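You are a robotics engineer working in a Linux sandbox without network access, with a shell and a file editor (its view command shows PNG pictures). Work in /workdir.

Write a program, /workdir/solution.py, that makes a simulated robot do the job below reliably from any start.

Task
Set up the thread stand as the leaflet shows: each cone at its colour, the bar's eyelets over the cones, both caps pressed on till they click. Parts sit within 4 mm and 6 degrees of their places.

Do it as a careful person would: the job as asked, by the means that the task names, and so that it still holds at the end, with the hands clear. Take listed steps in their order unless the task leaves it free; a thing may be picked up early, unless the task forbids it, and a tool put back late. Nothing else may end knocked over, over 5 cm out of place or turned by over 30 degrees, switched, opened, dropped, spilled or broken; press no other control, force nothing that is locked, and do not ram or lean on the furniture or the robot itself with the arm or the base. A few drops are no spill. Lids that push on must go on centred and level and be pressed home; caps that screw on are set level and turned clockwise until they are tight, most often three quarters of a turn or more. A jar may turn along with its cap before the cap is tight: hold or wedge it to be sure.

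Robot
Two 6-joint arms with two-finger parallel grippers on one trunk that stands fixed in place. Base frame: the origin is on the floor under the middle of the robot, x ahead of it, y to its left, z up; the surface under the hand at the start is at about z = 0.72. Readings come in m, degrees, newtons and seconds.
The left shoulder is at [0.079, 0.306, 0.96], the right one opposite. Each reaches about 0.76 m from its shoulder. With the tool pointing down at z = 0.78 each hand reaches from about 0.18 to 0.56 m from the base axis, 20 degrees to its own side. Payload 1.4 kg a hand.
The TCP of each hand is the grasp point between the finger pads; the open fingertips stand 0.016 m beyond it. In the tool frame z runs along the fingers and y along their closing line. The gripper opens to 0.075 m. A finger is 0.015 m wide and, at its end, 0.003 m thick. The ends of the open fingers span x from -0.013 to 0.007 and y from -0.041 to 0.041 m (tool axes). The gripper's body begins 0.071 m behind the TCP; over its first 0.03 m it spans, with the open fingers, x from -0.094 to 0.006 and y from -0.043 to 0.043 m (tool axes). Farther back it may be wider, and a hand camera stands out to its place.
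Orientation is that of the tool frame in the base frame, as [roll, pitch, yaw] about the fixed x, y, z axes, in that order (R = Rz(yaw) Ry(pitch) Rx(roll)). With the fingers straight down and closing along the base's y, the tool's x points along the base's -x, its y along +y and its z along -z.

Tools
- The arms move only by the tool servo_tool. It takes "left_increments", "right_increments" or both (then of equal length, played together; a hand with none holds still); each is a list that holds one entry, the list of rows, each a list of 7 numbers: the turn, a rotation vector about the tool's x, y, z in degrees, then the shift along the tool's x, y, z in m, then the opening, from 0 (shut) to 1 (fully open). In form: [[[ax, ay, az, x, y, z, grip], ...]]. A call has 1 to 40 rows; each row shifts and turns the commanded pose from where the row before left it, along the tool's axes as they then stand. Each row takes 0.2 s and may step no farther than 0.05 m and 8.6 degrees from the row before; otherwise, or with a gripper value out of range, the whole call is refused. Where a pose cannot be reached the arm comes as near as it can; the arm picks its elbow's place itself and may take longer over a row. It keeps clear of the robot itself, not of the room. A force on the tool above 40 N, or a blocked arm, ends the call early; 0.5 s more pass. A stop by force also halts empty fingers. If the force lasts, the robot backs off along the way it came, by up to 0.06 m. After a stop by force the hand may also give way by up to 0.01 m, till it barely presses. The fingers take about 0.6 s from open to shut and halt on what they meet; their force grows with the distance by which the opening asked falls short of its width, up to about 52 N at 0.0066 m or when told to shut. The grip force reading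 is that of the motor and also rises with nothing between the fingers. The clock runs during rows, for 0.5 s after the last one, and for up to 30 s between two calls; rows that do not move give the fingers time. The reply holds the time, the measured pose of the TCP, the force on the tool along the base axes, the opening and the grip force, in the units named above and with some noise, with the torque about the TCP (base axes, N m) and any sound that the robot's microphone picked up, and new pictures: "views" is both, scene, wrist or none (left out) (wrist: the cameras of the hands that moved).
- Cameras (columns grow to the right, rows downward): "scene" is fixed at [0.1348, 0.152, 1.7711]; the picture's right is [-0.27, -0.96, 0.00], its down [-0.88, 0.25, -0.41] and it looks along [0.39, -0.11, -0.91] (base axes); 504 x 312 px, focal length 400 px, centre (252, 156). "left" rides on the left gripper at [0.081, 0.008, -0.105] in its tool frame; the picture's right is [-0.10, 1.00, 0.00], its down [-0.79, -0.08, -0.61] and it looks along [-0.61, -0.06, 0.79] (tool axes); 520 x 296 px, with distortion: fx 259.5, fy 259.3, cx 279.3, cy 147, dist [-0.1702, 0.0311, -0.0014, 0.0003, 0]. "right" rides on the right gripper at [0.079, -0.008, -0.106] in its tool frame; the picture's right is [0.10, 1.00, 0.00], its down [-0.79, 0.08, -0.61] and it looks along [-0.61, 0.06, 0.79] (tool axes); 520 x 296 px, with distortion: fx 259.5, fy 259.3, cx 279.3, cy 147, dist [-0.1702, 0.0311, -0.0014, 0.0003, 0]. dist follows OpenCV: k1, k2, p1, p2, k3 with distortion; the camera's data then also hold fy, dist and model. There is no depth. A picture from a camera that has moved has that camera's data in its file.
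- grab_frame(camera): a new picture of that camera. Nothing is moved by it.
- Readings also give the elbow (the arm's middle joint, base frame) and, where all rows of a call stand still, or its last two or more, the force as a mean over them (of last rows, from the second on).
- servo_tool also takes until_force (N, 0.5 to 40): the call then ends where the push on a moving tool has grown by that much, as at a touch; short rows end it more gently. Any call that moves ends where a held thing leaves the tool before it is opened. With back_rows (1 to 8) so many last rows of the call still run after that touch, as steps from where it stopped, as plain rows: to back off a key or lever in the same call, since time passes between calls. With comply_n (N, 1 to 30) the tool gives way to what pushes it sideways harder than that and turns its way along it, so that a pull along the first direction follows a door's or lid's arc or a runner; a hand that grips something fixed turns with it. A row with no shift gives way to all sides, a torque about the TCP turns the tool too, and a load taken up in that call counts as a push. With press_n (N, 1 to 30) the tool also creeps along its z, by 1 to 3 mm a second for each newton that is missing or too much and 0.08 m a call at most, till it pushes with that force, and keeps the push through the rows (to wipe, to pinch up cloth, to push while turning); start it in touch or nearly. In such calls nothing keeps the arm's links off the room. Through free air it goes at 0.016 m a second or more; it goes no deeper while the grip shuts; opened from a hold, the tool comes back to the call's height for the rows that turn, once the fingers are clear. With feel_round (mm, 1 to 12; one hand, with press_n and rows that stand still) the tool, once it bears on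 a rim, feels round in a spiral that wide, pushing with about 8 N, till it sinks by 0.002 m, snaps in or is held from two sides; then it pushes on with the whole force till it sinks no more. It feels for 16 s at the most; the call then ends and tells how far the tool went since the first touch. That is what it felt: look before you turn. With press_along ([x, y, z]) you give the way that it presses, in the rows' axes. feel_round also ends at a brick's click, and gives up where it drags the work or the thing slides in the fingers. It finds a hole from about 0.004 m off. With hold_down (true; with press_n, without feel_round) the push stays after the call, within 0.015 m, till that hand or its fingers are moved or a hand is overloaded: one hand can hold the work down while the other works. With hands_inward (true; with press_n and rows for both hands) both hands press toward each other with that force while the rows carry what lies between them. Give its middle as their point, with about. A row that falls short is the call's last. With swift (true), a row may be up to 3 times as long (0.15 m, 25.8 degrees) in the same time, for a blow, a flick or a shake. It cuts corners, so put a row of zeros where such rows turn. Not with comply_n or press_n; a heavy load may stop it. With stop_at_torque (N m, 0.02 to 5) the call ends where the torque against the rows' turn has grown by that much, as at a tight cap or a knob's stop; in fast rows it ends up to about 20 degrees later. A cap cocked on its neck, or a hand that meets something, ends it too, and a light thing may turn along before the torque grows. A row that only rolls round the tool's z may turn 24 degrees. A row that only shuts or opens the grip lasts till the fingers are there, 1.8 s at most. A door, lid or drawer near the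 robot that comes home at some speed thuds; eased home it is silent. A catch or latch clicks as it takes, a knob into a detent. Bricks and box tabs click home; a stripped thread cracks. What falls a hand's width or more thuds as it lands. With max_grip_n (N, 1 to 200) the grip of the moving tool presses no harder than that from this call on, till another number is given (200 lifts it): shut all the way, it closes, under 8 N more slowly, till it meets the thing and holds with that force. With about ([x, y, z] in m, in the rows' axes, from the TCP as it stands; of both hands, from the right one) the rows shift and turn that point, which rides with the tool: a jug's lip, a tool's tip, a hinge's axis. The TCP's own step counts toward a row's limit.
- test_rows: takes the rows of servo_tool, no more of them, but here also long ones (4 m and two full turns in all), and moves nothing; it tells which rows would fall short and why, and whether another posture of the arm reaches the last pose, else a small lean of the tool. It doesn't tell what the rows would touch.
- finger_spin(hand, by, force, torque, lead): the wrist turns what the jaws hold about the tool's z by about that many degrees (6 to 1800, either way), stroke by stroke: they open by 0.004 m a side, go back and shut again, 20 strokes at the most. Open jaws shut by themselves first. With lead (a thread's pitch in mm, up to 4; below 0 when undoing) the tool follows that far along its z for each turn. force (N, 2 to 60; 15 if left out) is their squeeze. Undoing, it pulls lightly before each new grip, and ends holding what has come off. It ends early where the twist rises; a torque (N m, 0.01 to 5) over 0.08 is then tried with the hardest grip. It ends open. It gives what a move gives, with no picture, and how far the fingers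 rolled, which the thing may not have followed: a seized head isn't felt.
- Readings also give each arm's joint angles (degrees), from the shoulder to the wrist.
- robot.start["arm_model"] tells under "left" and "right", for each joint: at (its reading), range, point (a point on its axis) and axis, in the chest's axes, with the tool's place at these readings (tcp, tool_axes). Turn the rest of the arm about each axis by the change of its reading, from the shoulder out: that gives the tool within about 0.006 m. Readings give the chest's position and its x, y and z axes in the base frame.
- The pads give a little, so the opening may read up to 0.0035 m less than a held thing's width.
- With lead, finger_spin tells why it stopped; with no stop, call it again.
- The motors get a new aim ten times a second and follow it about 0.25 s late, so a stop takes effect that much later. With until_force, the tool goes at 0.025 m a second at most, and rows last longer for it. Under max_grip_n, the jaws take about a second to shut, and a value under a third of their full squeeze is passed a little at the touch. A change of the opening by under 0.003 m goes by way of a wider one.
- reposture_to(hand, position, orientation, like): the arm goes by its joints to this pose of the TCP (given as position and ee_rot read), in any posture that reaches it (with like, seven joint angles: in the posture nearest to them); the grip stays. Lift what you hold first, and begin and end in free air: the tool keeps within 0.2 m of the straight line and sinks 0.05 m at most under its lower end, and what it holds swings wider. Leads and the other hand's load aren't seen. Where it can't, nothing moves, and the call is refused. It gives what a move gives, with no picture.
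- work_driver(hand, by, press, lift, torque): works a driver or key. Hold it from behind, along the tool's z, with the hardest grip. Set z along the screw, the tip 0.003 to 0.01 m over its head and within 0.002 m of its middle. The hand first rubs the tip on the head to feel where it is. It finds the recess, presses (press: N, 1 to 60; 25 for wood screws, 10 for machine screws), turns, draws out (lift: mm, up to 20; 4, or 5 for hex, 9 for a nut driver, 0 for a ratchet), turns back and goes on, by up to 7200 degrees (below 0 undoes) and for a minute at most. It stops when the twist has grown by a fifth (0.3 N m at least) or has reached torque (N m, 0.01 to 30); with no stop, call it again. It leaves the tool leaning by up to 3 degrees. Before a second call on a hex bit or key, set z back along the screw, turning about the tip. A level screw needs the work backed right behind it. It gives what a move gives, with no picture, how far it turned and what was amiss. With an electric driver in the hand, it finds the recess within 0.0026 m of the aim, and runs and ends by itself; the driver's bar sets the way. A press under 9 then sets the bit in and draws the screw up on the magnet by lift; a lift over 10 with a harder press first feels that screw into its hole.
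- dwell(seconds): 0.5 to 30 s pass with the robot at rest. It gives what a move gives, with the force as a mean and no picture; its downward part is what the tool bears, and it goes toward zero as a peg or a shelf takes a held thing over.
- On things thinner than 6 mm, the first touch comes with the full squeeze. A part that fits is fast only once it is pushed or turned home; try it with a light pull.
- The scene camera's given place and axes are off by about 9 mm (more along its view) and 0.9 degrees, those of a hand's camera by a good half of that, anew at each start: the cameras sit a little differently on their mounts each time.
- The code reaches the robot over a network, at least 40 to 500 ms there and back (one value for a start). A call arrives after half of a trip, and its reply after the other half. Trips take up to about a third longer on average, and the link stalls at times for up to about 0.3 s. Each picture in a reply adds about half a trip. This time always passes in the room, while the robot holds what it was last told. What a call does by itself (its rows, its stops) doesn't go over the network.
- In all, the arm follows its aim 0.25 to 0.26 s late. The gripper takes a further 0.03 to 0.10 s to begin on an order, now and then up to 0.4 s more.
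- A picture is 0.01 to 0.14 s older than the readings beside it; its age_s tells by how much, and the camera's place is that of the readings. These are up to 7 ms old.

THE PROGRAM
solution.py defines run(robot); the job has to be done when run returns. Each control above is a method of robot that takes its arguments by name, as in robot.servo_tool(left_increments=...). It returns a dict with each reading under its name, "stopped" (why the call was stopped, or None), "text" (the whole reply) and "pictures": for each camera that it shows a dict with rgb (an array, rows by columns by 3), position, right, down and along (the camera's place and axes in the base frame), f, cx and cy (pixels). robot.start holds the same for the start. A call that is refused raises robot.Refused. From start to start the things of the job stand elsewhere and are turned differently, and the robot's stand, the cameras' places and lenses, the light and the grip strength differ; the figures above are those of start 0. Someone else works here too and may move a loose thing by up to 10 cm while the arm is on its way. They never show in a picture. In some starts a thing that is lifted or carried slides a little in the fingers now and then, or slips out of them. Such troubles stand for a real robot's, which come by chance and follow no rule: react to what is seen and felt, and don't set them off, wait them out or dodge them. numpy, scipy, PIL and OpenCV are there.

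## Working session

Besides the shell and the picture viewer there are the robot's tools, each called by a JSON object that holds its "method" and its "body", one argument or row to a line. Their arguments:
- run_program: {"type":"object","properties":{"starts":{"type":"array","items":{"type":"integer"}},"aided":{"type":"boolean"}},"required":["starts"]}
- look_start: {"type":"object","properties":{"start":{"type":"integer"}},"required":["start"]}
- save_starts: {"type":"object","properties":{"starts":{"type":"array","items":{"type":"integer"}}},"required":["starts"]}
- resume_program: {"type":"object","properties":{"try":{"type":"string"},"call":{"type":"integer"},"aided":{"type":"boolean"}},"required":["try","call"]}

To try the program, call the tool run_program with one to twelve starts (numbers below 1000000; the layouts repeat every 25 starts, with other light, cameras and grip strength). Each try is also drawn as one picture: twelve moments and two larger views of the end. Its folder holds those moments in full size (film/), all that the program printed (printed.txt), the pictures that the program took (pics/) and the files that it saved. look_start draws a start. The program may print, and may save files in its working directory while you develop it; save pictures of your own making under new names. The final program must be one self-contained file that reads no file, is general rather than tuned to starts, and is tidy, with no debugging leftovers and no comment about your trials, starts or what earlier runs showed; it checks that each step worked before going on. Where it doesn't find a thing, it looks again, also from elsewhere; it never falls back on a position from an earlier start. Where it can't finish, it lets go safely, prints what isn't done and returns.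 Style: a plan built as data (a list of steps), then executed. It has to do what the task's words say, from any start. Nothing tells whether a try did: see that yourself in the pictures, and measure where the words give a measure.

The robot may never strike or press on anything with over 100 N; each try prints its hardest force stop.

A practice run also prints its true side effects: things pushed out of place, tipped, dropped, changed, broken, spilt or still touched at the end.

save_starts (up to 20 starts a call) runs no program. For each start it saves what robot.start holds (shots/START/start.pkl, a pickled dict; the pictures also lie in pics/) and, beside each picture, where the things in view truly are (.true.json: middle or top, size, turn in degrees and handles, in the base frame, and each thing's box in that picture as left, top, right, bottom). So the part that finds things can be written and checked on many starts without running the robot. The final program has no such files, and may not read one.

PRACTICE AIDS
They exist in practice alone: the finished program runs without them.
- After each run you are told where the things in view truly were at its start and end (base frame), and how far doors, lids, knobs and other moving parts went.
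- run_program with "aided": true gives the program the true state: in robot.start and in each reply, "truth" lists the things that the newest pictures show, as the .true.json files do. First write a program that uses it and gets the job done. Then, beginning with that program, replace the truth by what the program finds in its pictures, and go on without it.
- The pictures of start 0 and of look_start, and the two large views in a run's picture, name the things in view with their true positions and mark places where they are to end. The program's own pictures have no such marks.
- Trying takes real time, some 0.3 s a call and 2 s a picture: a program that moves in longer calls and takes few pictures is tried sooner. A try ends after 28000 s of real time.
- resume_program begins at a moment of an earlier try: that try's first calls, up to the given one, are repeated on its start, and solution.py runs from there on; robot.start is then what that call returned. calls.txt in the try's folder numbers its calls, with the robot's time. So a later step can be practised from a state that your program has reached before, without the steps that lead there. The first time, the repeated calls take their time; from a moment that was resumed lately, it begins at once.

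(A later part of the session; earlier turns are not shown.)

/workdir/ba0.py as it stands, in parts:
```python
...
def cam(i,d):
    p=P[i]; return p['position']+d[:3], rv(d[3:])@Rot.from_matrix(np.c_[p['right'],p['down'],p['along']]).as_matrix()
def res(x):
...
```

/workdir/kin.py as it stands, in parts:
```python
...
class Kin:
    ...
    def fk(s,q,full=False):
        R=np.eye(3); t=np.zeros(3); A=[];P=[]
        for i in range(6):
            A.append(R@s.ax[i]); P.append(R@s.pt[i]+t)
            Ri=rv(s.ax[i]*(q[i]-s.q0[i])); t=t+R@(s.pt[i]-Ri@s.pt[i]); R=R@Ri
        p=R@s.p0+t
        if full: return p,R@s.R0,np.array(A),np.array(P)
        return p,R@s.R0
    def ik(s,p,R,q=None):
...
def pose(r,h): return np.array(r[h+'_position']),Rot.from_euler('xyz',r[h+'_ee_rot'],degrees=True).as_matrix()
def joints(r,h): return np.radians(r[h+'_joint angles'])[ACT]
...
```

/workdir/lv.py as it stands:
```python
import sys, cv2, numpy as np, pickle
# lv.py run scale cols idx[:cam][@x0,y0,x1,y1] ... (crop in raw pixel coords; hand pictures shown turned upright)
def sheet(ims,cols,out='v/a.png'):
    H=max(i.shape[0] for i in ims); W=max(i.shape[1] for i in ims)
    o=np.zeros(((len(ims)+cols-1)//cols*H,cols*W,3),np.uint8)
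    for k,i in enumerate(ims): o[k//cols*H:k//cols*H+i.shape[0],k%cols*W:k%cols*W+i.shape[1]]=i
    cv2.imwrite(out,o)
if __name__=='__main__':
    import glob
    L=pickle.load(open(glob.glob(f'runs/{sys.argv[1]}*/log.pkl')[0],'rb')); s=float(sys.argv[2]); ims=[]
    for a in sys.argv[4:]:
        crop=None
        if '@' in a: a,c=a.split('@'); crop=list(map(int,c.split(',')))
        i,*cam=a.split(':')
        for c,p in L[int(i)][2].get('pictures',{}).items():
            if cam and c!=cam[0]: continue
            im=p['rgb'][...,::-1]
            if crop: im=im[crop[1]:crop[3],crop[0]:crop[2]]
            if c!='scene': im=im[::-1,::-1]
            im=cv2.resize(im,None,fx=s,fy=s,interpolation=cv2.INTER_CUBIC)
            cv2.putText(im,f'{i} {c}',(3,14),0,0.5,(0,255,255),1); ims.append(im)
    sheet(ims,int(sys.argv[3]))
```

```bash
cd /workdir; cat > fr.py <<'E'
from kin import *
import sys
np.set_printoptions(suppress=True,linewidth=160,precision=2)
import cv2
L=pickle.load(open(sys.argv[1]+'/log.pkl','rb'))
img=np.full((1200,1500,3),255,np.uint8)
for hi,h in enumerate(('right','left')):
    k=Kin(L[0][2],h); QC=[];QM=[];F=[];E=[]
    for n,kw,r in L[1:]:
        if h+'_increments' not in kw: continue
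        qm=joints(r,h); qc,e=k.ik(*r['cmd'],qm); q2,e2=k.ik(*pose(r,h),qm)
        QC.append(qc);QM.append(qm);E.append(np.degrees(q2-qm))
        p,R,A,P=k.fk(qm,True); J=np.r_[np.cross(A,p-P).T,A.T]; F.append(J.T@np.r_[r[h+'_wrist_force'],r[h+'_ft_torque']])
    QC=np.degrees(QC);QM=np.degrees(QM);F=np.array(F); E=np.array(E)
    print(h,len(QC),'ik(pose)-q mean',E.mean(0),'sd',E.std(0))
    D=QC-QM; dq=np.diff(QC,axis=0,prepend=QC[:1])
    for j in range(6):
        m=np.abs(dq[:,j])>2
        print(j,'lag +',D[m&(dq[:,j]>0),j].mean().round(2),D[m&(dq[:,j]>0),j].std().round(2),'lag -',D[m&(dq[:,j]<0),j].mean().round(2),D[m&(dq[:,j]<0),j].std().round(2),'Nm/deg',np.polyfit(D[:,j],F[:,j],1), np.corrcoef(D[:,j],F[:,j])[0,1].round(2))
        i0=len(QC)-7-144+24*j
        if hi==0: print('   cmd',QC[i0-1:i0+24,j]-QC[i0-1,j]); print('   got',QM[i0-1:i0+24,j]-QC[i0-1,j])
E
python3 fr.py runs/005_start14;  python3 fr.py runs/005_start39 | grep -v "^  "
```

```text
right 259 ik(pose)-q mean [ 0.01  0.    0.05 -0.05  0.01  0.  ] sd [0.03 0.05 0.09 0.07 0.05 0.04]
0 lag + 0.24 0.12 lag - -0.19 0.12 Nm/deg [-0.68 -0.02] -0.34
   cmd [ 0.    0.25  0.5   0.75  1.    1.25  1.5   1.25  1.    0.75  0.5   0.25  0.   -0.25 -0.5  -0.75 -1.   -1.25 -1.5  -1.25 -1.   -0.75 -0.5  -0.25  0.  ]
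   got [ 0.19  0.29  0.49  0.49  0.79  0.99  1.29  1.19  1.09  0.99  0.69  0.49  0.29 -0.01 -0.21 -0.61 -0.71 -0.91 -1.21 -1.11 -1.01 -0.81 -0.61 -0.41 -0.11]
1 lag + 0.74 0.43 lag - -1.04 0.3 Nm/deg [0.12 0.24] 0.08
   cmd [ 0.    0.25  0.5   0.75  1.    1.25  1.5   1.25  1.    0.75  0.5   0.25  0.   -0.25 -0.5  -0.75 -1.   -1.25 -1.5  -1.25 -1.   -0.75 -0.5  -0.25 -0.  ]
   got [-0.47 -0.37 -0.27 -0.07  0.23  0.43  0.73  0.73  0.73  0.73  0.73  0.63  0.63  0.63  0.53  0.63  0.43  0.13 -0.07 -0.07 -0.17 -0.17 -0.07 -0.17 -0.07]
2 lag + 0.55 0.35 lag - -0.45 0.94 Nm/deg [-0.55  0.48] -0.2
   cmd [ 0.    0.25  0.5   0.75  1.    1.25  1.5   1.25  1.    0.75  0.5   0.25  0.   -0.25 -0.5  -0.75 -1.   -1.25 -1.5  -1.25 -1.   -0.75 -0.5  -0.25  0.  ]
   got [ 0.21  0.21  0.21  0.71  0.91  1.21  1.21  1.21  1.21  1.01  1.01  0.91  0.31 -0.09 -0.49 -0.79 -1.19 -1.29 -1.29 -1.29 -1.29 -1.29 -0.79 -0.59 -0.29]
3 lag + 0.33 0.56 lag - -0.58 0.49 Nm/deg [0.04 0.34] 0.01
   cmd [ 0.   0.4  0.8  1.2  1.6  2.   2.4  2.   1.6  1.2  0.8  0.4 -0.  -0.4 -0.8 -1.2 -1.6 -2.  -2.4 -2.  -1.6 -1.2 -0.8 -0.4 -0. ]
   got [-0.12 -0.12  0.28  0.28  1.18  1.38  2.38  2.28  1.78  1.78  1.28  0.78  0.28 -0.32 -0.92 -0.92 -1.22 -1.42 -2.02 -1.92 -2.02 -1.72 -1.32 -0.92 -0.62]
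4 lag + 0.68 0.18 lag - -0.57 0.12 Nm/deg [-0.08  0.01] -0.27
   cmd [ 0.   0.4  0.8  1.2  1.6  2.   2.4  2.   1.6  1.2  0.8  0.4 -0.  -0.4 -0.8 -1.2 -1.6 -2.  -2.4 -2.  -1.6 -1.2 -0.8 -0.4 -0. ]
   got [-0.3 -0.  -0.1  0.6  0.8  1.5  1.7  1.6  1.6  1.5  1.4  1.2  0.5 -0.1 -0.1 -0.7 -0.7 -1.3 -2.  -1.8 -1.8 -1.4 -1.4 -1.1 -0.8]
5 lag + 0.63 0.14 lag - -0.38 0.17 Nm/deg [-0.1   0.01] -0.42
   cmd [ 0.   0.4  0.8  1.2  1.6  2.   2.4  2.   1.6  1.2  0.8  0.4 -0.  -0.4 -0.8 -1.2 -1.6 -2.  -2.4 -2.  -1.6 -1.2 -0.8 -0.4 -0. ]
   got [-0.2 -0.1  0.3  0.7  1.   1.5  1.8  1.8  1.7  1.4  1.3  0.8  0.5 -0.3 -0.3 -1.  -1.  -1.7 -1.9 -1.8 -1.9 -1.7 -1.5 -0.8 -0.7]
left 259 ik(pose)-q mean [ 0.01 -0.01  0.04 -0.04  0.01  0.01] sd [0.04 0.05 0.07 0.07 0.05 0.04]
0 lag + 0.22 0.11 lag - -0.27 0.18 Nm/deg [-0.37 -0.02] -0.2
1 lag + 0.98 0.41 lag - -0.83 0.36 Nm/deg [0.12 0.01] 0.12
2 lag + 0.2 0.64 lag - -1.08 0.83 Nm/deg [-1.22 -0.7 ] -0.47
3 lag + 0.73 0.53 lag - -0.13 0.38 Nm/deg [ 0.33 -0.21] 0.14
4 lag + 0.62 0.14 lag - -0.52 0.3 Nm/deg [-0.1   0.02] -0.31
5 lag + 0.41 0.15 lag - -0.46 0.17 Nm/deg [-0.12 -0.02] -0.47
right 259 ik(pose)-q mean [ 0.   -0.05  0.11 -0.06 -0.01  0.  ] sd [0.03 0.06 0.1  0.08 0.05 0.04]
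0 lag + 0.11 0.11 lag - -0.28 0.09 Nm/deg [-0.61 -0.05] -0.27
1 lag + 0.7 0.26 lag - -1.15 0.26 Nm/deg [0.25 0.04] 0.17
2 lag + 0.59 0.38 lag - -0.47 0.68 Nm/deg [-1.14  0.15] -0.34
3 lag + 0.51 0.46 lag - -0.5 0.34 Nm/deg [0.53 0.16] 0.16
4 lag + 0.66 0.12 lag - -0.61 0.17 Nm/deg [-0.11  0.01] -0.34
5 lag + 0.52 0.18 lag - -0.39 0.14 Nm/deg [-0.11  0.  ] -0.4
left 259 ik(pose)-q mean [ 0.01 -0.    0.05 -0.04 -0.    0.01] sd [0.04 0.05 0.06 0.06 0.05 0.05]
0 lag + 0.29 0.1 lag - -0.15 0.15 Nm/deg [-0.7   0.07] -0.39
1 lag + 1.12 0.35 lag - -0.73 0.25 Nm/deg [0.21 0.01] 0.2
2 lag + 0.09 0.48 lag - -1.27 0.47 Nm/deg [-1.52 -0.67] -0.56
3 lag + 0.86 0.34 lag - -0.09 0.34 Nm/deg [ 0.66 -0.21] 0.25
4 lag + 0.62 0.15 lag - -0.52 0.37 Nm/deg [-0.06  0.02] -0.22
5 lag + 0.32 0.14 lag - -0.49 0.13 Nm/deg [-0.12 -0.02] -0.42
```

```bash
cd /workdir; cat > vis.py <<'E'
import numpy as np, cv2
from scipy.spatial.transform import Rotation as Rot
def rv(v): return cv2.Rodrigues(np.asarray(v,float))[0]
def lg(R): return Rot.from_matrix(R).as_rotvec()
def frame(p=(0,0,0),R=np.eye(3)):
    T=np.eye(4); T[:3,:3]=R; T[:3,3]=p; return T
def inv(T): return frame(-T[:3,:3].T@T[:3,3],T[:3,:3].T)
def ap(T,X): return np.asarray(X)@T[:3,:3].T+T[:3,3]
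def tw(d): return frame(d[:3],rv(d[3:]))
def untw(T): return np.r_[T[:3,3],lg(T[:3,:3])]
class Pic:
    def __init__(s,p):
        s.rgb=p['rgb']; s.im=p['rgb'].astype(np.float32); s.h,s.w=s.im.shape[:2]
        s.f=np.array([p['f'],p.get('fy',p['f'])]); s.c=np.array([p['cx'],p['cy']]); s.k=np.array(p.get('dist',np.zeros(5)),float)
        s.T=frame(p['position'],Rot.from_matrix(np.c_[p['right'],p['down'],p['along']]).as_matrix())
        s.mask=np.zeros((s.h,s.w),np.uint8)
    def px(s,X):
        z=np.maximum(X[...,2],1e-3); x=X[...,0]/z;y=X[...,1]/z;k1,k2,p1,p2,k3=s.k;r=x*x+y*y;f=1+r*(k1+r*(k2+k3*r))
        return np.stack([x*f+2*p1*x*y+p2*(r+2*x*x),y*f+p1*(r+2*y*y)+2*p2*x*y],-1)*s.f+s.c
    def ray(s,uv):
        uv=np.asarray(uv,float); x=(uv-s.c)/s.f
        for _ in range(25):
            X=np.concatenate([x,np.ones(x.shape[:-1]+(1,))],-1); x=x+(uv-s.px(X))/s.f
        return np.concatenate([x,np.ones(x.shape[:-1]+(1,))],-1)
    def at(s,uv,im=None):
        im=s.im if im is None else im; u=uv.reshape(len(uv),-1,2).astype(np.float32)
        return cv2.remap(im,u,None,cv2.INTER_CUBIC,borderMode=cv2.BORDER_REPLICATE).reshape(uv.shape[:-1]+im.shape[2:])
    def sees(s,uv,m=3):
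        ok=(uv[...,0]>m)&(uv[...,0]<s.w-1-m)&(uv[...,1]>m)&(uv[...,1]<s.h-1-m)
        i=np.where(ok[...,None],uv,0).round().astype(int)
        return ok&(s.mask[i[...,1],i[...,0]]==0)
class Shape:
    def __init__(s): s.X=[];s.D=[];s.flanks=[];s.cones=[];s.boxes=[]
    def line(s,a,b,n):
        a,b=np.array(a,float),np.array(b,float); s.X+=list(a+(b-a)*((np.arange(n)+.5)/n)[:,None]); s.D+=[(b-a)/np.linalg.norm(b-a)]*n
    def rect(s,x0,x1,y0,y1,z,nx,ny):
        s.line((x0,y0,z),(x1,y0,z),nx);s.line((x1,y0,z),(x1,y1,z),ny);s.line((x1,y1,z),(x0,y1,z),nx);s.line((x0,y1,z),(x0,y0,z),ny)
    def ring(s,x,y,z,r,n):
        a=np.arange(n)*2*np.pi/n; s.X+=list(np.c_[x+r*np.cos(a),y+r*np.sin(a),z+0*a]); s.D+=list(np.c_[-np.sin(a),np.cos(a),0*a])
    def cone(s,x,y,r0,z0,r1,z1,n=0):
        s.cones.append((x,y,r0,z0,r1,z1))
        if n: s.flanks.append((x,y,r0,z0,r1,z1,n))
    def edges(s,eye):
        X=[np.reshape(s.X,(-1,3))];D=[np.reshape(s.D,(-1,3))]
        for x,y,r0,z0,r1,z1,n in s.flanks:
            d=eye[:2]-(x,y); c=(r0+(r1-r0)/(z1-z0)*(eye[2]-z0))/np.hypot(*d)
            for sg in (1,-1):
                a=np.arctan2(d[1],d[0])+sg*np.arccos(np.clip(c,-1,1)); u=np.array([np.cos(a),np.sin(a)])
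                A=np.r_[(x,y)+r0*u,z0];B=np.r_[(x,y)+r1*u,z1]
                X.append(A+(B-A)*((np.arange(n)+.5)/n)[:,None]); D.append(np.tile(sg*(B-A)/np.linalg.norm(B-A),(n,1)))
        return np.concatenate(X),np.concatenate(D)
    def hides(s,eye,X,m):
        hid=np.zeros(len(X),bool); V=eye-X; V=np.where(np.abs(V)<1e-9,1e-9,V)
        for lo,hi in s.boxes:
            a=(np.array(lo)-m-X)/V;b=(np.array(hi)+m-X)/V
            hid|=np.maximum(np.minimum(a,b).max(1),0)<np.minimum(np.maximum(a,b).min(1),1)
        for x,y,r0,z0,r1,z1 in s.cones:
            a=(z0-m-X[:,2])/V[:,2];b=(z1+m-X[:,2])/V[:,2]; t0=np.maximum(np.minimum(a,b),0);t1=np.minimum(np.maximum(a,b),1)
            k=(r1-r0)/(z1-z0); r=r0+m+k*(X[:,2]-z0); dr=k*V[:,2]; P=X[:,:2]-(x,y)
            A=(V[:,:2]**2).sum(1)-dr**2;B=(P*V[:,:2]).sum(1)-r*dr;C=(P**2).sum(1)-r*r
            f=[A*t*t+2*B*t+C for t in (t0,t1,np.clip(-B/np.maximum(A,1e-12),t0,t1))]
            hid|=(t0<t1)&(np.min(f,0)<0)
        return hid
def outline(pic,shape,T,others=()):
    """T: object in camera"""
    eye=inv(T)[:3,3]; X,D=shape.edges(eye); Xc=ap(T,X); uv=pic.px(Xc)
    ok=(Xc[:,2]>0.02)&pic.sees(uv)&~shape.hides(eye,X,-0.0003)
    for o,To in others: Ti=inv(To); ok&=~o.hides(Ti[:3,3],ap(Ti,Xc),0.002)
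    t=pic.px(ap(T,X+1e-4*D))-uv; t/=np.linalg.norm(t,axis=1)[:,None]+1e-12
    return X,uv,np.c_[-t[:,1],t[:,0]],ok
def peaks(pic,uv,n,R):
    s=np.arange(-R-1.5,R+1.51,0.5); t=np.c_[n[:,1],-n[:,0]]
    P=uv[:,None,None]+s[None,:,None,None]*n[:,None,None]+np.array([-1,0,1])[None,None,:,None]*t[:,None,None]
    v=pic.at(P).mean(2); g=v[:,3:]-v[:,:-3]; g=np.sqrt((g*g).sum(2)); sc=(s[3:]+s[:-3])/2
    a,b,c=g[:,:-2],g[:,1:-1],g[:,2:]; pk=(b>a)&(b>=c)
    return sc[1:-1]+np.where(pk,0.25*(a-c)/np.minimum(a-2*b+c,-1e-6),0),np.where(pk,b,0)
def jac(pic,T,X,n):
    """d(normal offset)/d(twist of the object, applied on its own axes)"""
    u=pic.px(ap(T,X)); J=np.stack([((pic.px(ap(T,X+1e-5*e))-u)*n).sum(1)/1e-5 for e in np.eye(3)],1)
    return np.c_[J,np.cross(X,J)]
def pick(d,g,pred,sig):
    w=np.minimum(g/12,1)**2*np.sqrt(np.minimum(g/40,1))*np.exp(-0.5*((d-pred[:,None])/sig)**2); W=w.sum(1)
    return (w*d).sum(1)/(W+1e-9),W/(W+0.15)
def fit(pic,shape,T0,C,sigs=(6,4,2.5,1.5,1,0.7),others=(),T=None):
    T=T0 if T is None else T; L=np.linalg.inv(C)
    for sig in sigs:
        X,uv,n,ok=outline(pic,shape,T,others)
        if ok.sum()<6: return T,np.zeros((6,6)),0,0
        X,uv,n=X[ok],uv[ok],n[ok]; d,g=peaks(pic,uv,n,np.ceil(2.5*sig)); J=jac(pic,T,X,n); x=np.zeros(6); x0=untw(inv(T)@T0)
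        for _ in range(4):
            m,w=pick(d,g,J@x,sig); H=(J.T*w)@J/sig**2
            x=np.linalg.solve(H+L,(J.T*w)@m/sig**2+L@x0)
        T=T@tw(x)
    return T,H,w.mean(),len(w)
def draw(pic,items,s=2,flip=True):
    im=cv2.resize(pic.rgb[...,::-1],None,fx=s,fy=s,interpolation=cv2.INTER_CUBIC)
    for shape,T,*o in items:
        X,uv,n,ok=outline(pic,shape,T,*o)
        for u in uv[ok]: cv2.circle(im,tuple(np.round(((u+.5)*s-.5)*8).astype(int)),int(6),(0,255,0),-1,cv2.LINE_AA,3)
    return np.ascontiguousarray(im[::-1,::-1]) if flip else im
def base(g):
    s=Shape(); g={k:v/1000 for k,v in g.items()}; zt=g['zt']
    s.rect(g['x0'],g['x1'],-g['y'],g['y'],zt,20,50); s.boxes.append(((g['x0'],-g['y'],0),(g['x1'],g['y'],zt)))
    for y in (.1125,.0375,-.0375,-.1125):
        s.rect(g['lx0'],g['lx1'],y-g['ly'],y+g['ly'],zt+g['lz'],3,10)
        s.cone(0,y,g['sr'],zt+.004,g['sr'],g['sz'],10); s.cone(0,y,g['sr'],g['sz'],g['tr'],g['tz'],1); s.ring(0,y,g['tz'],g['tr'],0+1)
    for y in (.075,-.075):
        s.cone(g['kx'],y,g['kr'],zt,g['kr'],g['kz'],6); s.ring(g['kx'],y,g['kz'],g['kr'],20); s.ring(g['kx'],y,g['kz'],g['ki'],14); s.ring(g['kx'],y,zt,g['kr'],20)
    return s
G=dict(x0=-41,x1=72,y=150,zt=12,lx0=-38.5,lx1=-29,ly=17,lz=0.3,sr=4,sz=78,tr=2,tz=82,kx=56.5,kr=13,kz=47,ki=8)
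E
cat > t1.py <<'E'
from vis import *; import pickle; from lv import sheet
L=pickle.load(open('runs/004_start14/log.pkl','rb')); C,o,a=pickle.load(open('ba0.pkl','rb'))
B=frame(o+[0,0,.001],rv([0,0,a])); sh=base(G); ims=[]
for i in (9,13,18,22):
    p=Pic(list(L[i][2]['pictures'].values())[0]); T=inv(frame(*C[i]))@B
    T,H,sc,n=fit(p,sh,T,np.diag([.003]*3+[.02]*3)**2,(2,1.5,1,.7)); print(sc,n)
    ims.append(draw(p,[(sh,T)],3)[280:])
sheet(ims,1)
cv2.imwrite('v/a.png',cv2.resize(cv2.imread('v/a.png'),None,fx=.75,fy=.75,interpolation=cv2.INTER_AREA))
E
python3 t1.py
```

```text
0.7688914743260299 304
0.5560619039333476 421
0.7636235052741107 404
0.7529915995119046 317
```

View /workdir/v/a.png

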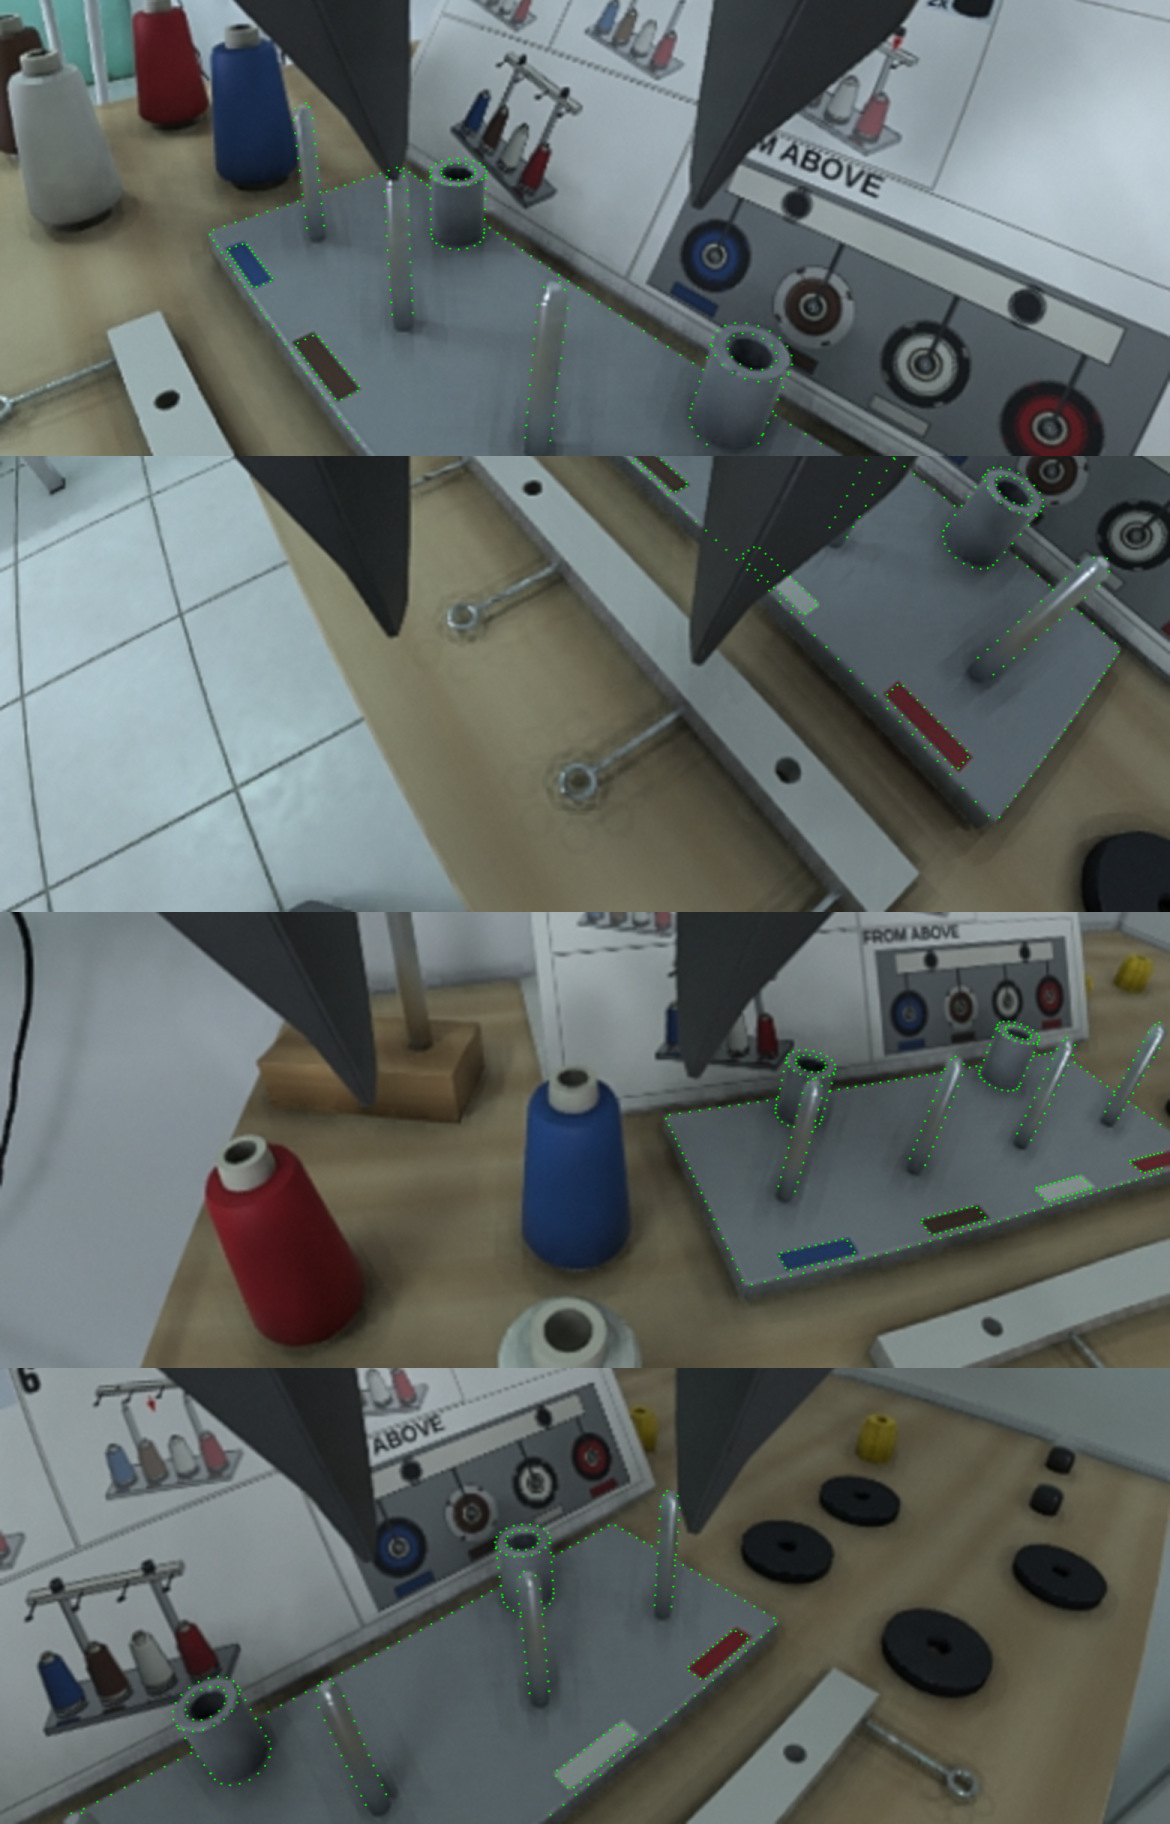

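```bash
cd /workdir; python3 - <<'E'
import pickle,numpy as np,cv2
from lv import sheet
L=pickle.load(open('runs/005_start14/log.pkl','rb')); ims=[]
for i in (254,256,258,513,515,517):
    r=L[i][2]; (h,p),=r['pictures'].items(); print(i,h,r[h+'_opening'])
    im=(255*(p['rgb'][...,::-1]/255)**0.6).astype(np.uint8)[100:,50:480]
    im=cv2.resize(im,None,fx=2,fy=2,interpolation=cv2.INTER_CUBIC); ims.append(im)
sheet([ims[k] for k in (0,3,1,4,2,5)],2)
E
```

```text
254 right 0.075
256 right 0.0376
258 right 0.0
513 left 0.0748
515 left 0.0381
517 left 0.0
```

View /workdir/v/a.png

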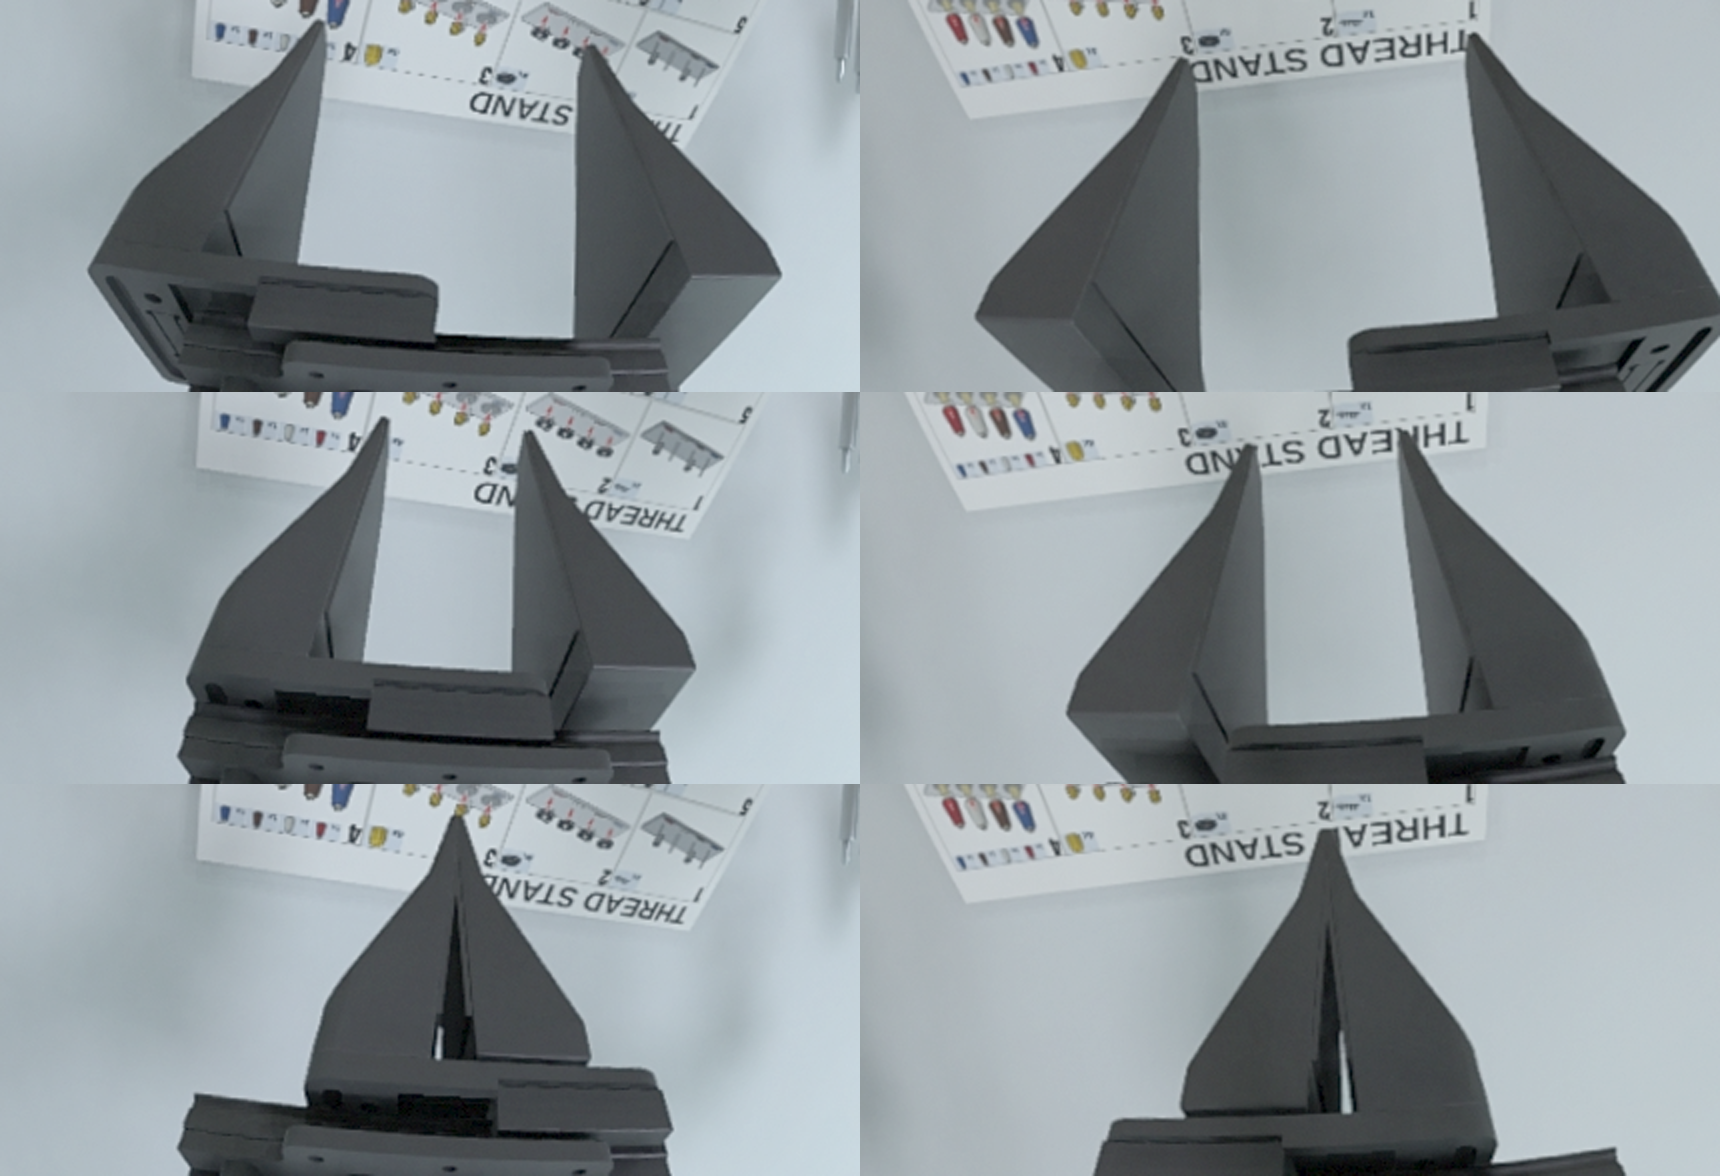

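```bash
cd /workdir; cat > fing.py <<'E'
from vis import *; import pickle; from lv import sheet
from kin import pose
from scipy.optimize import least_squares
np.set_printoptions(suppress=True,linewidth=160,precision=2)
def mount(r,h): return inv(frame(*pose(r,h)))@Pic(r['pictures'][h]).T
S=[pickle.load(open(f'shots/{s}/start.pkl','rb')) for s in range(25)]
for h in ('left','right'):
    M=np.array([untw(mount(r,h)) for r in S]); print(h,M.mean(0)*[1e3,1e3,1e3,57.3,57.3,57.3],M.std(0)*[1e3,1e3,1e3,57.3,57.3,57.3])
    print(np.array([[r['pictures'][h][k] for k in ('f','fy','cx','cy')]+list(r['pictures'][h]['dist'][:2]) for r in S[:4]]))
L=pickle.load(open('runs/005_start14/log.pkl','rb'))
obs={2:[(579,68),(517,71)],3:[(583,47),(525,40),(455,33)],4:[(592,46),(532,40),(462,33)],5:[(630,106),(563,98),(487,92)],6:[(765,240),(685,240),(585,238)],7:[(781,273),(695,274),(591,272)]}
for v,o in obs.items():
    def res(X):
        out=[]
        for i,u in zip((254,256,258),o):
            r=L[i][2]; p=Pic(r['pictures']['right']); out.append(p.px(ap(inv(mount(r,'right')),X+[0,r['right_opening']/2,0]))-((np.array(u)+.5)/2-.5+(50,100)))
        return np.ravel(out)
    s=least_squares(res,np.zeros(3)); print(v,s.x*1000,s.fun)
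E
python3 fing.py
```

```text
left [  79.68    7.75 -107.08  -28.44  -31.36   91.79] [0.83 0.88 0.26 0.08 0.07 0.06]
[[259.5  259.3  279.3  147.    -0.17   0.03]
 [259.5  259.3  279.3  147.    -0.17   0.03]
 [259.5  259.3  279.3  147.    -0.17   0.03]
 [259.5  259.3  279.3  147.    -0.17   0.03]]
right [  79.46   -7.75 -105.52  -30.56  -27.71   81.12] [0.75 0.52 0.72 0.07 0.06 0.07]
[[259.5  259.3  279.3  147.    -0.17   0.03]
 [259.5  259.3  279.3  147.    -0.17   0.03]
 [259.5  259.3  279.3  147.    -0.17   0.03]
 [259.5  259.3  279.3  147.    -0.17   0.03]]
2 [-4.35 -0.6  19.01] [-0.21  2.16  0.2  -2.14]
3 [ 4.51 -0.72 19.75] [ 0.89 -0.54 -1.59 -0.1   0.72  0.63]
4 [ 6.1   1.   17.66] [ 0.67 -0.13 -1.23 -0.27  0.57  0.4 ]
5 [ 2.88  7.28 -4.35] [ 0.5  -0.73 -0.85  0.26  0.36  0.45]
6 [  6.88  22.63 -50.23] [ 0.86  0.71 -1.52 -0.24  0.7  -0.42]
7 [  7.56  21.95 -58.14] [ 0.52  0.18 -0.89 -0.37  0.39  0.19]
```

```bash
cd /workdir; cat > t2.py <<'E'
from vis import *; import pickle
from kin import pose,Kin,joints
np.set_printoptions(suppress=True,linewidth=160,precision=2)
def mount(r,h): return inv(frame(*pose(r,h)))@Pic(r['pictures'][h]).T
U=np.array([1e3,1e3,1e3,57.3,57.3,57.3])
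for run in ('005_start14','005_start39'):
  L=pickle.load(open(f'runs/{run}/log.pkl','rb'))
  for h in ('left','right'):
    rs=[r for _,_,r in L if h in r.get('pictures',{})]
    M=np.array([untw(mount(r,h)) for r in rs]); print(h,M.mean(0)*U,M.std(0)*U,M[0]*U, M[-5:,:3].ravel()*1e3)
    k=Kin(L[0][2],h); E=np.array([untw(inv(frame(*k.fk(joints(r,h))))@frame(*pose(r,h))) for r in rs]); print('   fk',E.mean(0)*U,E.std(0)*U)
for s in range(6):
    r=pickle.load(open(f'shots/{s}/start.pkl','rb')); k=Kin(r,'right'); p,R,A,P=k.fk(np.radians([0,0,90,0,90,0]),True); print(untw(mount(r,'right'))*U,p*1000,P[3]*1000,R[:,2]*57.3,R[:,1]*57.3)
print(A,P*1000)
E
python3 t2.py
```

```text
left [  80.33    7.72 -107.57  -28.46  -31.27   91.77] [0.36 0.34 0.23 0.04 0.04 0.03] [  80.66    8.05 -107.11  -28.53  -31.28   91.8 ] [  79.59    8.16 -107.76   79.55    7.99 -107.93   79.58    8.41 -107.63   79.59    8.28 -107.63   79.65    8.18 -107.72]
   fk [ 0.11 -0.02  0.15 -0.01 -0.   -0.  ] [0.25 0.23 0.23 0.04 0.05 0.05]
right [  80.07   -7.21 -105.82  -30.66  -27.67   81.1 ] [0.25 0.2  0.26 0.04 0.04 0.03] [  80.     -7.28 -105.61  -30.64  -27.64   81.03] [  80.37   -7.3  -106.2    80.55   -7.38 -105.96   80.32   -7.69 -106.47   80.31   -7.6  -106.45   80.32   -7.69 -106.47]
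   fk [ 0.11  0.13  0.15  0.01 -0.   -0.01] [0.3  0.28 0.21 0.04 0.06 0.04]
left [  78.37    7.91 -106.59  -28.38  -31.38   91.79] [0.16 0.29 0.4  0.04 0.04 0.03] [  78.56    7.64 -107.09  -28.39  -31.34   91.86] [  77.95    7.41 -106.02   78.4     7.76 -105.68   78.41    7.84 -105.67   78.35    7.61 -105.6    78.35    7.61 -105.6 ]
   fk [ 0.17 -0.21  0.14  0.01  0.01  0.01] [0.27 0.26 0.23 0.05 0.06 0.05]
right [  79.43   -8.22 -105.65  -30.53  -27.68   81.16] [0.21 0.19 0.16 0.03 0.03 0.03] [  79.08   -7.66 -105.85  -30.44  -27.7    81.12] [  79.81   -8.12 -105.64   79.71   -8.28 -105.75   79.42   -8.13 -105.46   79.47   -8.11 -105.54   79.39   -8.11 -105.6 ]
   fk [ 0.25  0.01 -0.01  0.   -0.   -0.01] [0.29 0.27 0.23 0.04 0.06 0.05]
[  78.98   -7.82 -105.71  -30.52  -27.73   81.11] [ 565.46 -299.85 1240.08] [ 325.09 -299.89 1284.05] [57.3  0.   0. ] [-0.   57.3  -0.01]
[  79.27   -7.21 -105.84  -30.53  -27.74   80.96] [ 565.52 -299.87 1239.75] [ 325.21 -299.88 1283.81] [57.3  0.   0. ] [-0.  57.3  0. ]
[  79.86   -7.28 -105.62  -30.53  -27.74   81.18] [ 565.24 -299.94 1239.84] [ 324.95 -299.82 1283.8 ] [57.3  -0.    0.01] [ 0.  57.3 -0. ]
[  79.2    -8.01 -105.84  -30.65  -27.7    81.07] [ 565.43 -300.06 1239.95] [ 325.08 -299.96 1283.92] [57.3  -0.    0.01] [ 0.  57.3 -0. ]
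[  79.35   -8.29 -105.79  -30.61  -27.69   81.02] [ 565.23 -300.16 1240.13] [ 324.89 -300.1  1284.11] [57.3 -0.  -0. ] [ 0.  57.3  0. ]
[  79.68   -8.28 -105.68  -30.58  -27.77   81.2 ] [ 565.44 -299.85 1239.87] [ 325.14 -299.84 1283.95] [57.3   0.01 -0.01] [-0.01 57.3   0.  ]
[[ 0.  0.  1.]
 [-0.  1.  0.]
 [-0.  1.  0.]
 [-0.  1.  0.]
 [-0. -0. -1.]
 [ 1.  0. -0.]] [[  60.1  -299.9   919.1 ]
 [  80.06 -299.86  960.  ]
 [  80.11 -299.84 1224.01]
 [ 325.14 -299.84 1283.95]
 [ 399.15 -299.83 1323.4 ]
 [ 434.45 -299.87 1283.94]]
```

```bash
cd /workdir; cat > fing.py <<'E'
from vis import *; import pickle; from lv import sheet
from kin import pose
np.set_printoptions(suppress=True,linewidth=160,precision=2)
U=np.array([1e3,1e3,1e3,57.3,57.3,57.3])
def mount(r,h): return inv(frame(*pose(r,h)))@Pic(r['pictures'][h]).T
S=[pickle.load(open(f'shots/{s}/start.pkl','rb')) for s in range(25)]
NOM={h:tw(np.mean([untw(mount(r,h)) for r in S],0)) for h in ('left','right')}
V0=np.array([(-58,1.5,-38),(-25,0,-3),(-6,-.6,17),(4.5,-.7,18),(6,1,17.5),(4,7.3,-4.3),(7,22.6,-50),(7.5,22,-58)],float)
def fingers(V,o):
    s=Shape()
    for sg in (1,-1):
        P=(V/1000+[0,o/2,0])*[1,sg,1]
        for k,n in enumerate((10,8,4,2,10,14)):
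            a,b=P[k],P[k+1]; s.line(a+(b-a)*.06,b-(b-a)*.06,n)
    return s
groups=[(h,[r]) for r in S for h in ('left','right')]
for run in ('005_start14','005_start39'):
    L=pickle.load(open(f'runs/{run}/log.pkl','rb'))
    groups+=[('right',[L[i][2] for i in (254,255,256,257)]),('left',[L[i][2] for i in (513,514,515,516)])]
C=np.diag([.003]*3+[.006]*3)**2; V=V0.copy(); Ts=[]
pics=[[Pic(r['pictures'][h]) for r in rs] for h,rs in groups]
rng=np.random.default_rng(0)
for (h,rs),ps in zip(groups,pics):
    T0=inv(NOM[h]); best=None
    for k in range(6):
        o=fit(ps[0],fingers(V,rs[0][h+'_opening']),T0,C,(5,3,2,1.2),T=T0@tw(np.r_[rng.normal(0,.003,3)*(k>0),0,0,0]))
        if best is None or o[2]>best[2]: best=o
    Ts.append(best[0])
for sig in (2,1.5,1,1,.7,.7,.7):
    nV=V.size; N=nV+6*len(groups); H=np.zeros((N,N)); b=np.zeros(N); H[:nV,:nV]=np.eye(nV)/4**2; b[:nV]=(V0-V).ravel()/4**2; ee=[]
    for gi,((h,rs),ps) in enumerate(zip(groups,pics)):
        T=Ts[gi]; ix=np.r_[:nV,nV+6*gi:nV+6*gi+6]; sl=slice(nV+6*gi,nV+6*gi+6)
        A=np.eye(6); c=NOM[h][:3,3]; A[:3,3:]=-np.cross(np.eye(3),c).T*-1*-1
        A[:3,3:]=np.array([np.cross(e,c) for e in np.eye(3)]).T
        Li=A.T@np.linalg.inv(C)@A; H[sl,sl]+=Li; b[sl]+=Li@untw(inv(T)@inv(NOM[h]))
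        for r,p in zip(rs,ps):
            o=r[h+'_opening']; X,uv,n,ok=outline(p,fingers(V,o),T)
            if o<0.03: ok&=np.tile(np.arange(48)>=22,2)
            d,g=peaks(p,uv,n,np.ceil(2.5*sig)); m,w=pick(d,g,np.zeros(len(d)),sig); w=w*ok; ee.append(np.sqrt((w*m*m).sum()/w.sum()))
            JV=np.stack([((p.px(ap(T,np.array(fingers(V+e.reshape(-1,3)*.01,o).X)))-uv)*n).sum(1)/.01 for e in np.eye(nV)],1)
            J=np.c_[JV,jac(p,T,X,n)]; H[np.ix_(ix,ix)]+=(J.T*w)@J/sig**2; b[ix]+=(J.T*w)@m/sig**2
    x=np.linalg.solve(H,b); V=V+x[:nV].reshape(-1,3); Ts=[T@tw(x[nV+6*i:nV+6*i+6]) for i,T in enumerate(Ts)]
    print(np.mean(ee),np.max(ee))
print(V); M=np.array([untw(inv(T))[:3]-NOM[h][:3,3] for T,(h,_) in zip(Ts,groups)])*1000; W=np.array([lg(inv(T)[:3,:3]@NOM[h][:3,:3].T) for T,(h,_) in zip(Ts,groups)])*57.3
print(M.mean(0),M.std(0),W.mean(0),W.std(0)); print(M[-4:],M[28:30],W[-4:],W[28:30]); print({h:untw(NOM[h]) for h in NOM})
sheet([draw(pics[g][k],[(fingers(V,groups[g][1][k][groups[g][0]+'_opening']),Ts[g])],3,False)[300:800,200:1400] for g,k in ((-1,0),(-2,2),(3,0))],1)
pickle.dump((V,NOM),open('fing.pkl','wb'))
E
python3 fing.py
```

```text
0.6316429811268207 1.352361869073923
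0.3768721795094846 0.9573195457768592
0.2794540132325767 0.7831433224813068
0.23924542874534896 0.682597157354748
0.21766347642283249 0.5482617716659022
0.20496802119507612 0.5236197090247355
0.20458107774452544 0.5183398339795929
[[-54.91   2.68 -40.69]
 [-17.85   0.16   0.76]
 [ -4.46   0.09  15.67]
 [  6.19   0.01  15.54]
 [  6.74   2.68  15.94]
 [  6.89   7.46 -11.58]
 [  7.15  23.18 -49.76]
 [  7.5   22.   -58.  ]]
[-0.18 -0.2   0.12] [4.32 2.8  6.3 ] [-0.06 -0.    0.03] [0.27 0.29 0.22]
[[ 2.48  1.46 -5.67]
 [ 0.59 -2.51  6.63]
 [-1.87 -2.43  5.6 ]
 [-0.54 -0.41 -1.48]] [[ 0.25 -2.08  6.51]
 [ 2.61  1.1  -6.01]] [[ 0.31 -0.09 -0.21]
 [-0.17 -0.25  0.04]
 [ 0.02  0.14 -0.17]
 [-0.2  -0.43  0.02]] [[-0.04 -0.11  0.14]
 [ 0.23 -0.08 -0.3 ]]
{'left': array([ 0.08,  0.01, -0.11, -0.5 , -0.55,  1.6 ]), 'right': array([ 0.08, -0.01, -0.11, -0.53, -0.48,  1.42])}
```

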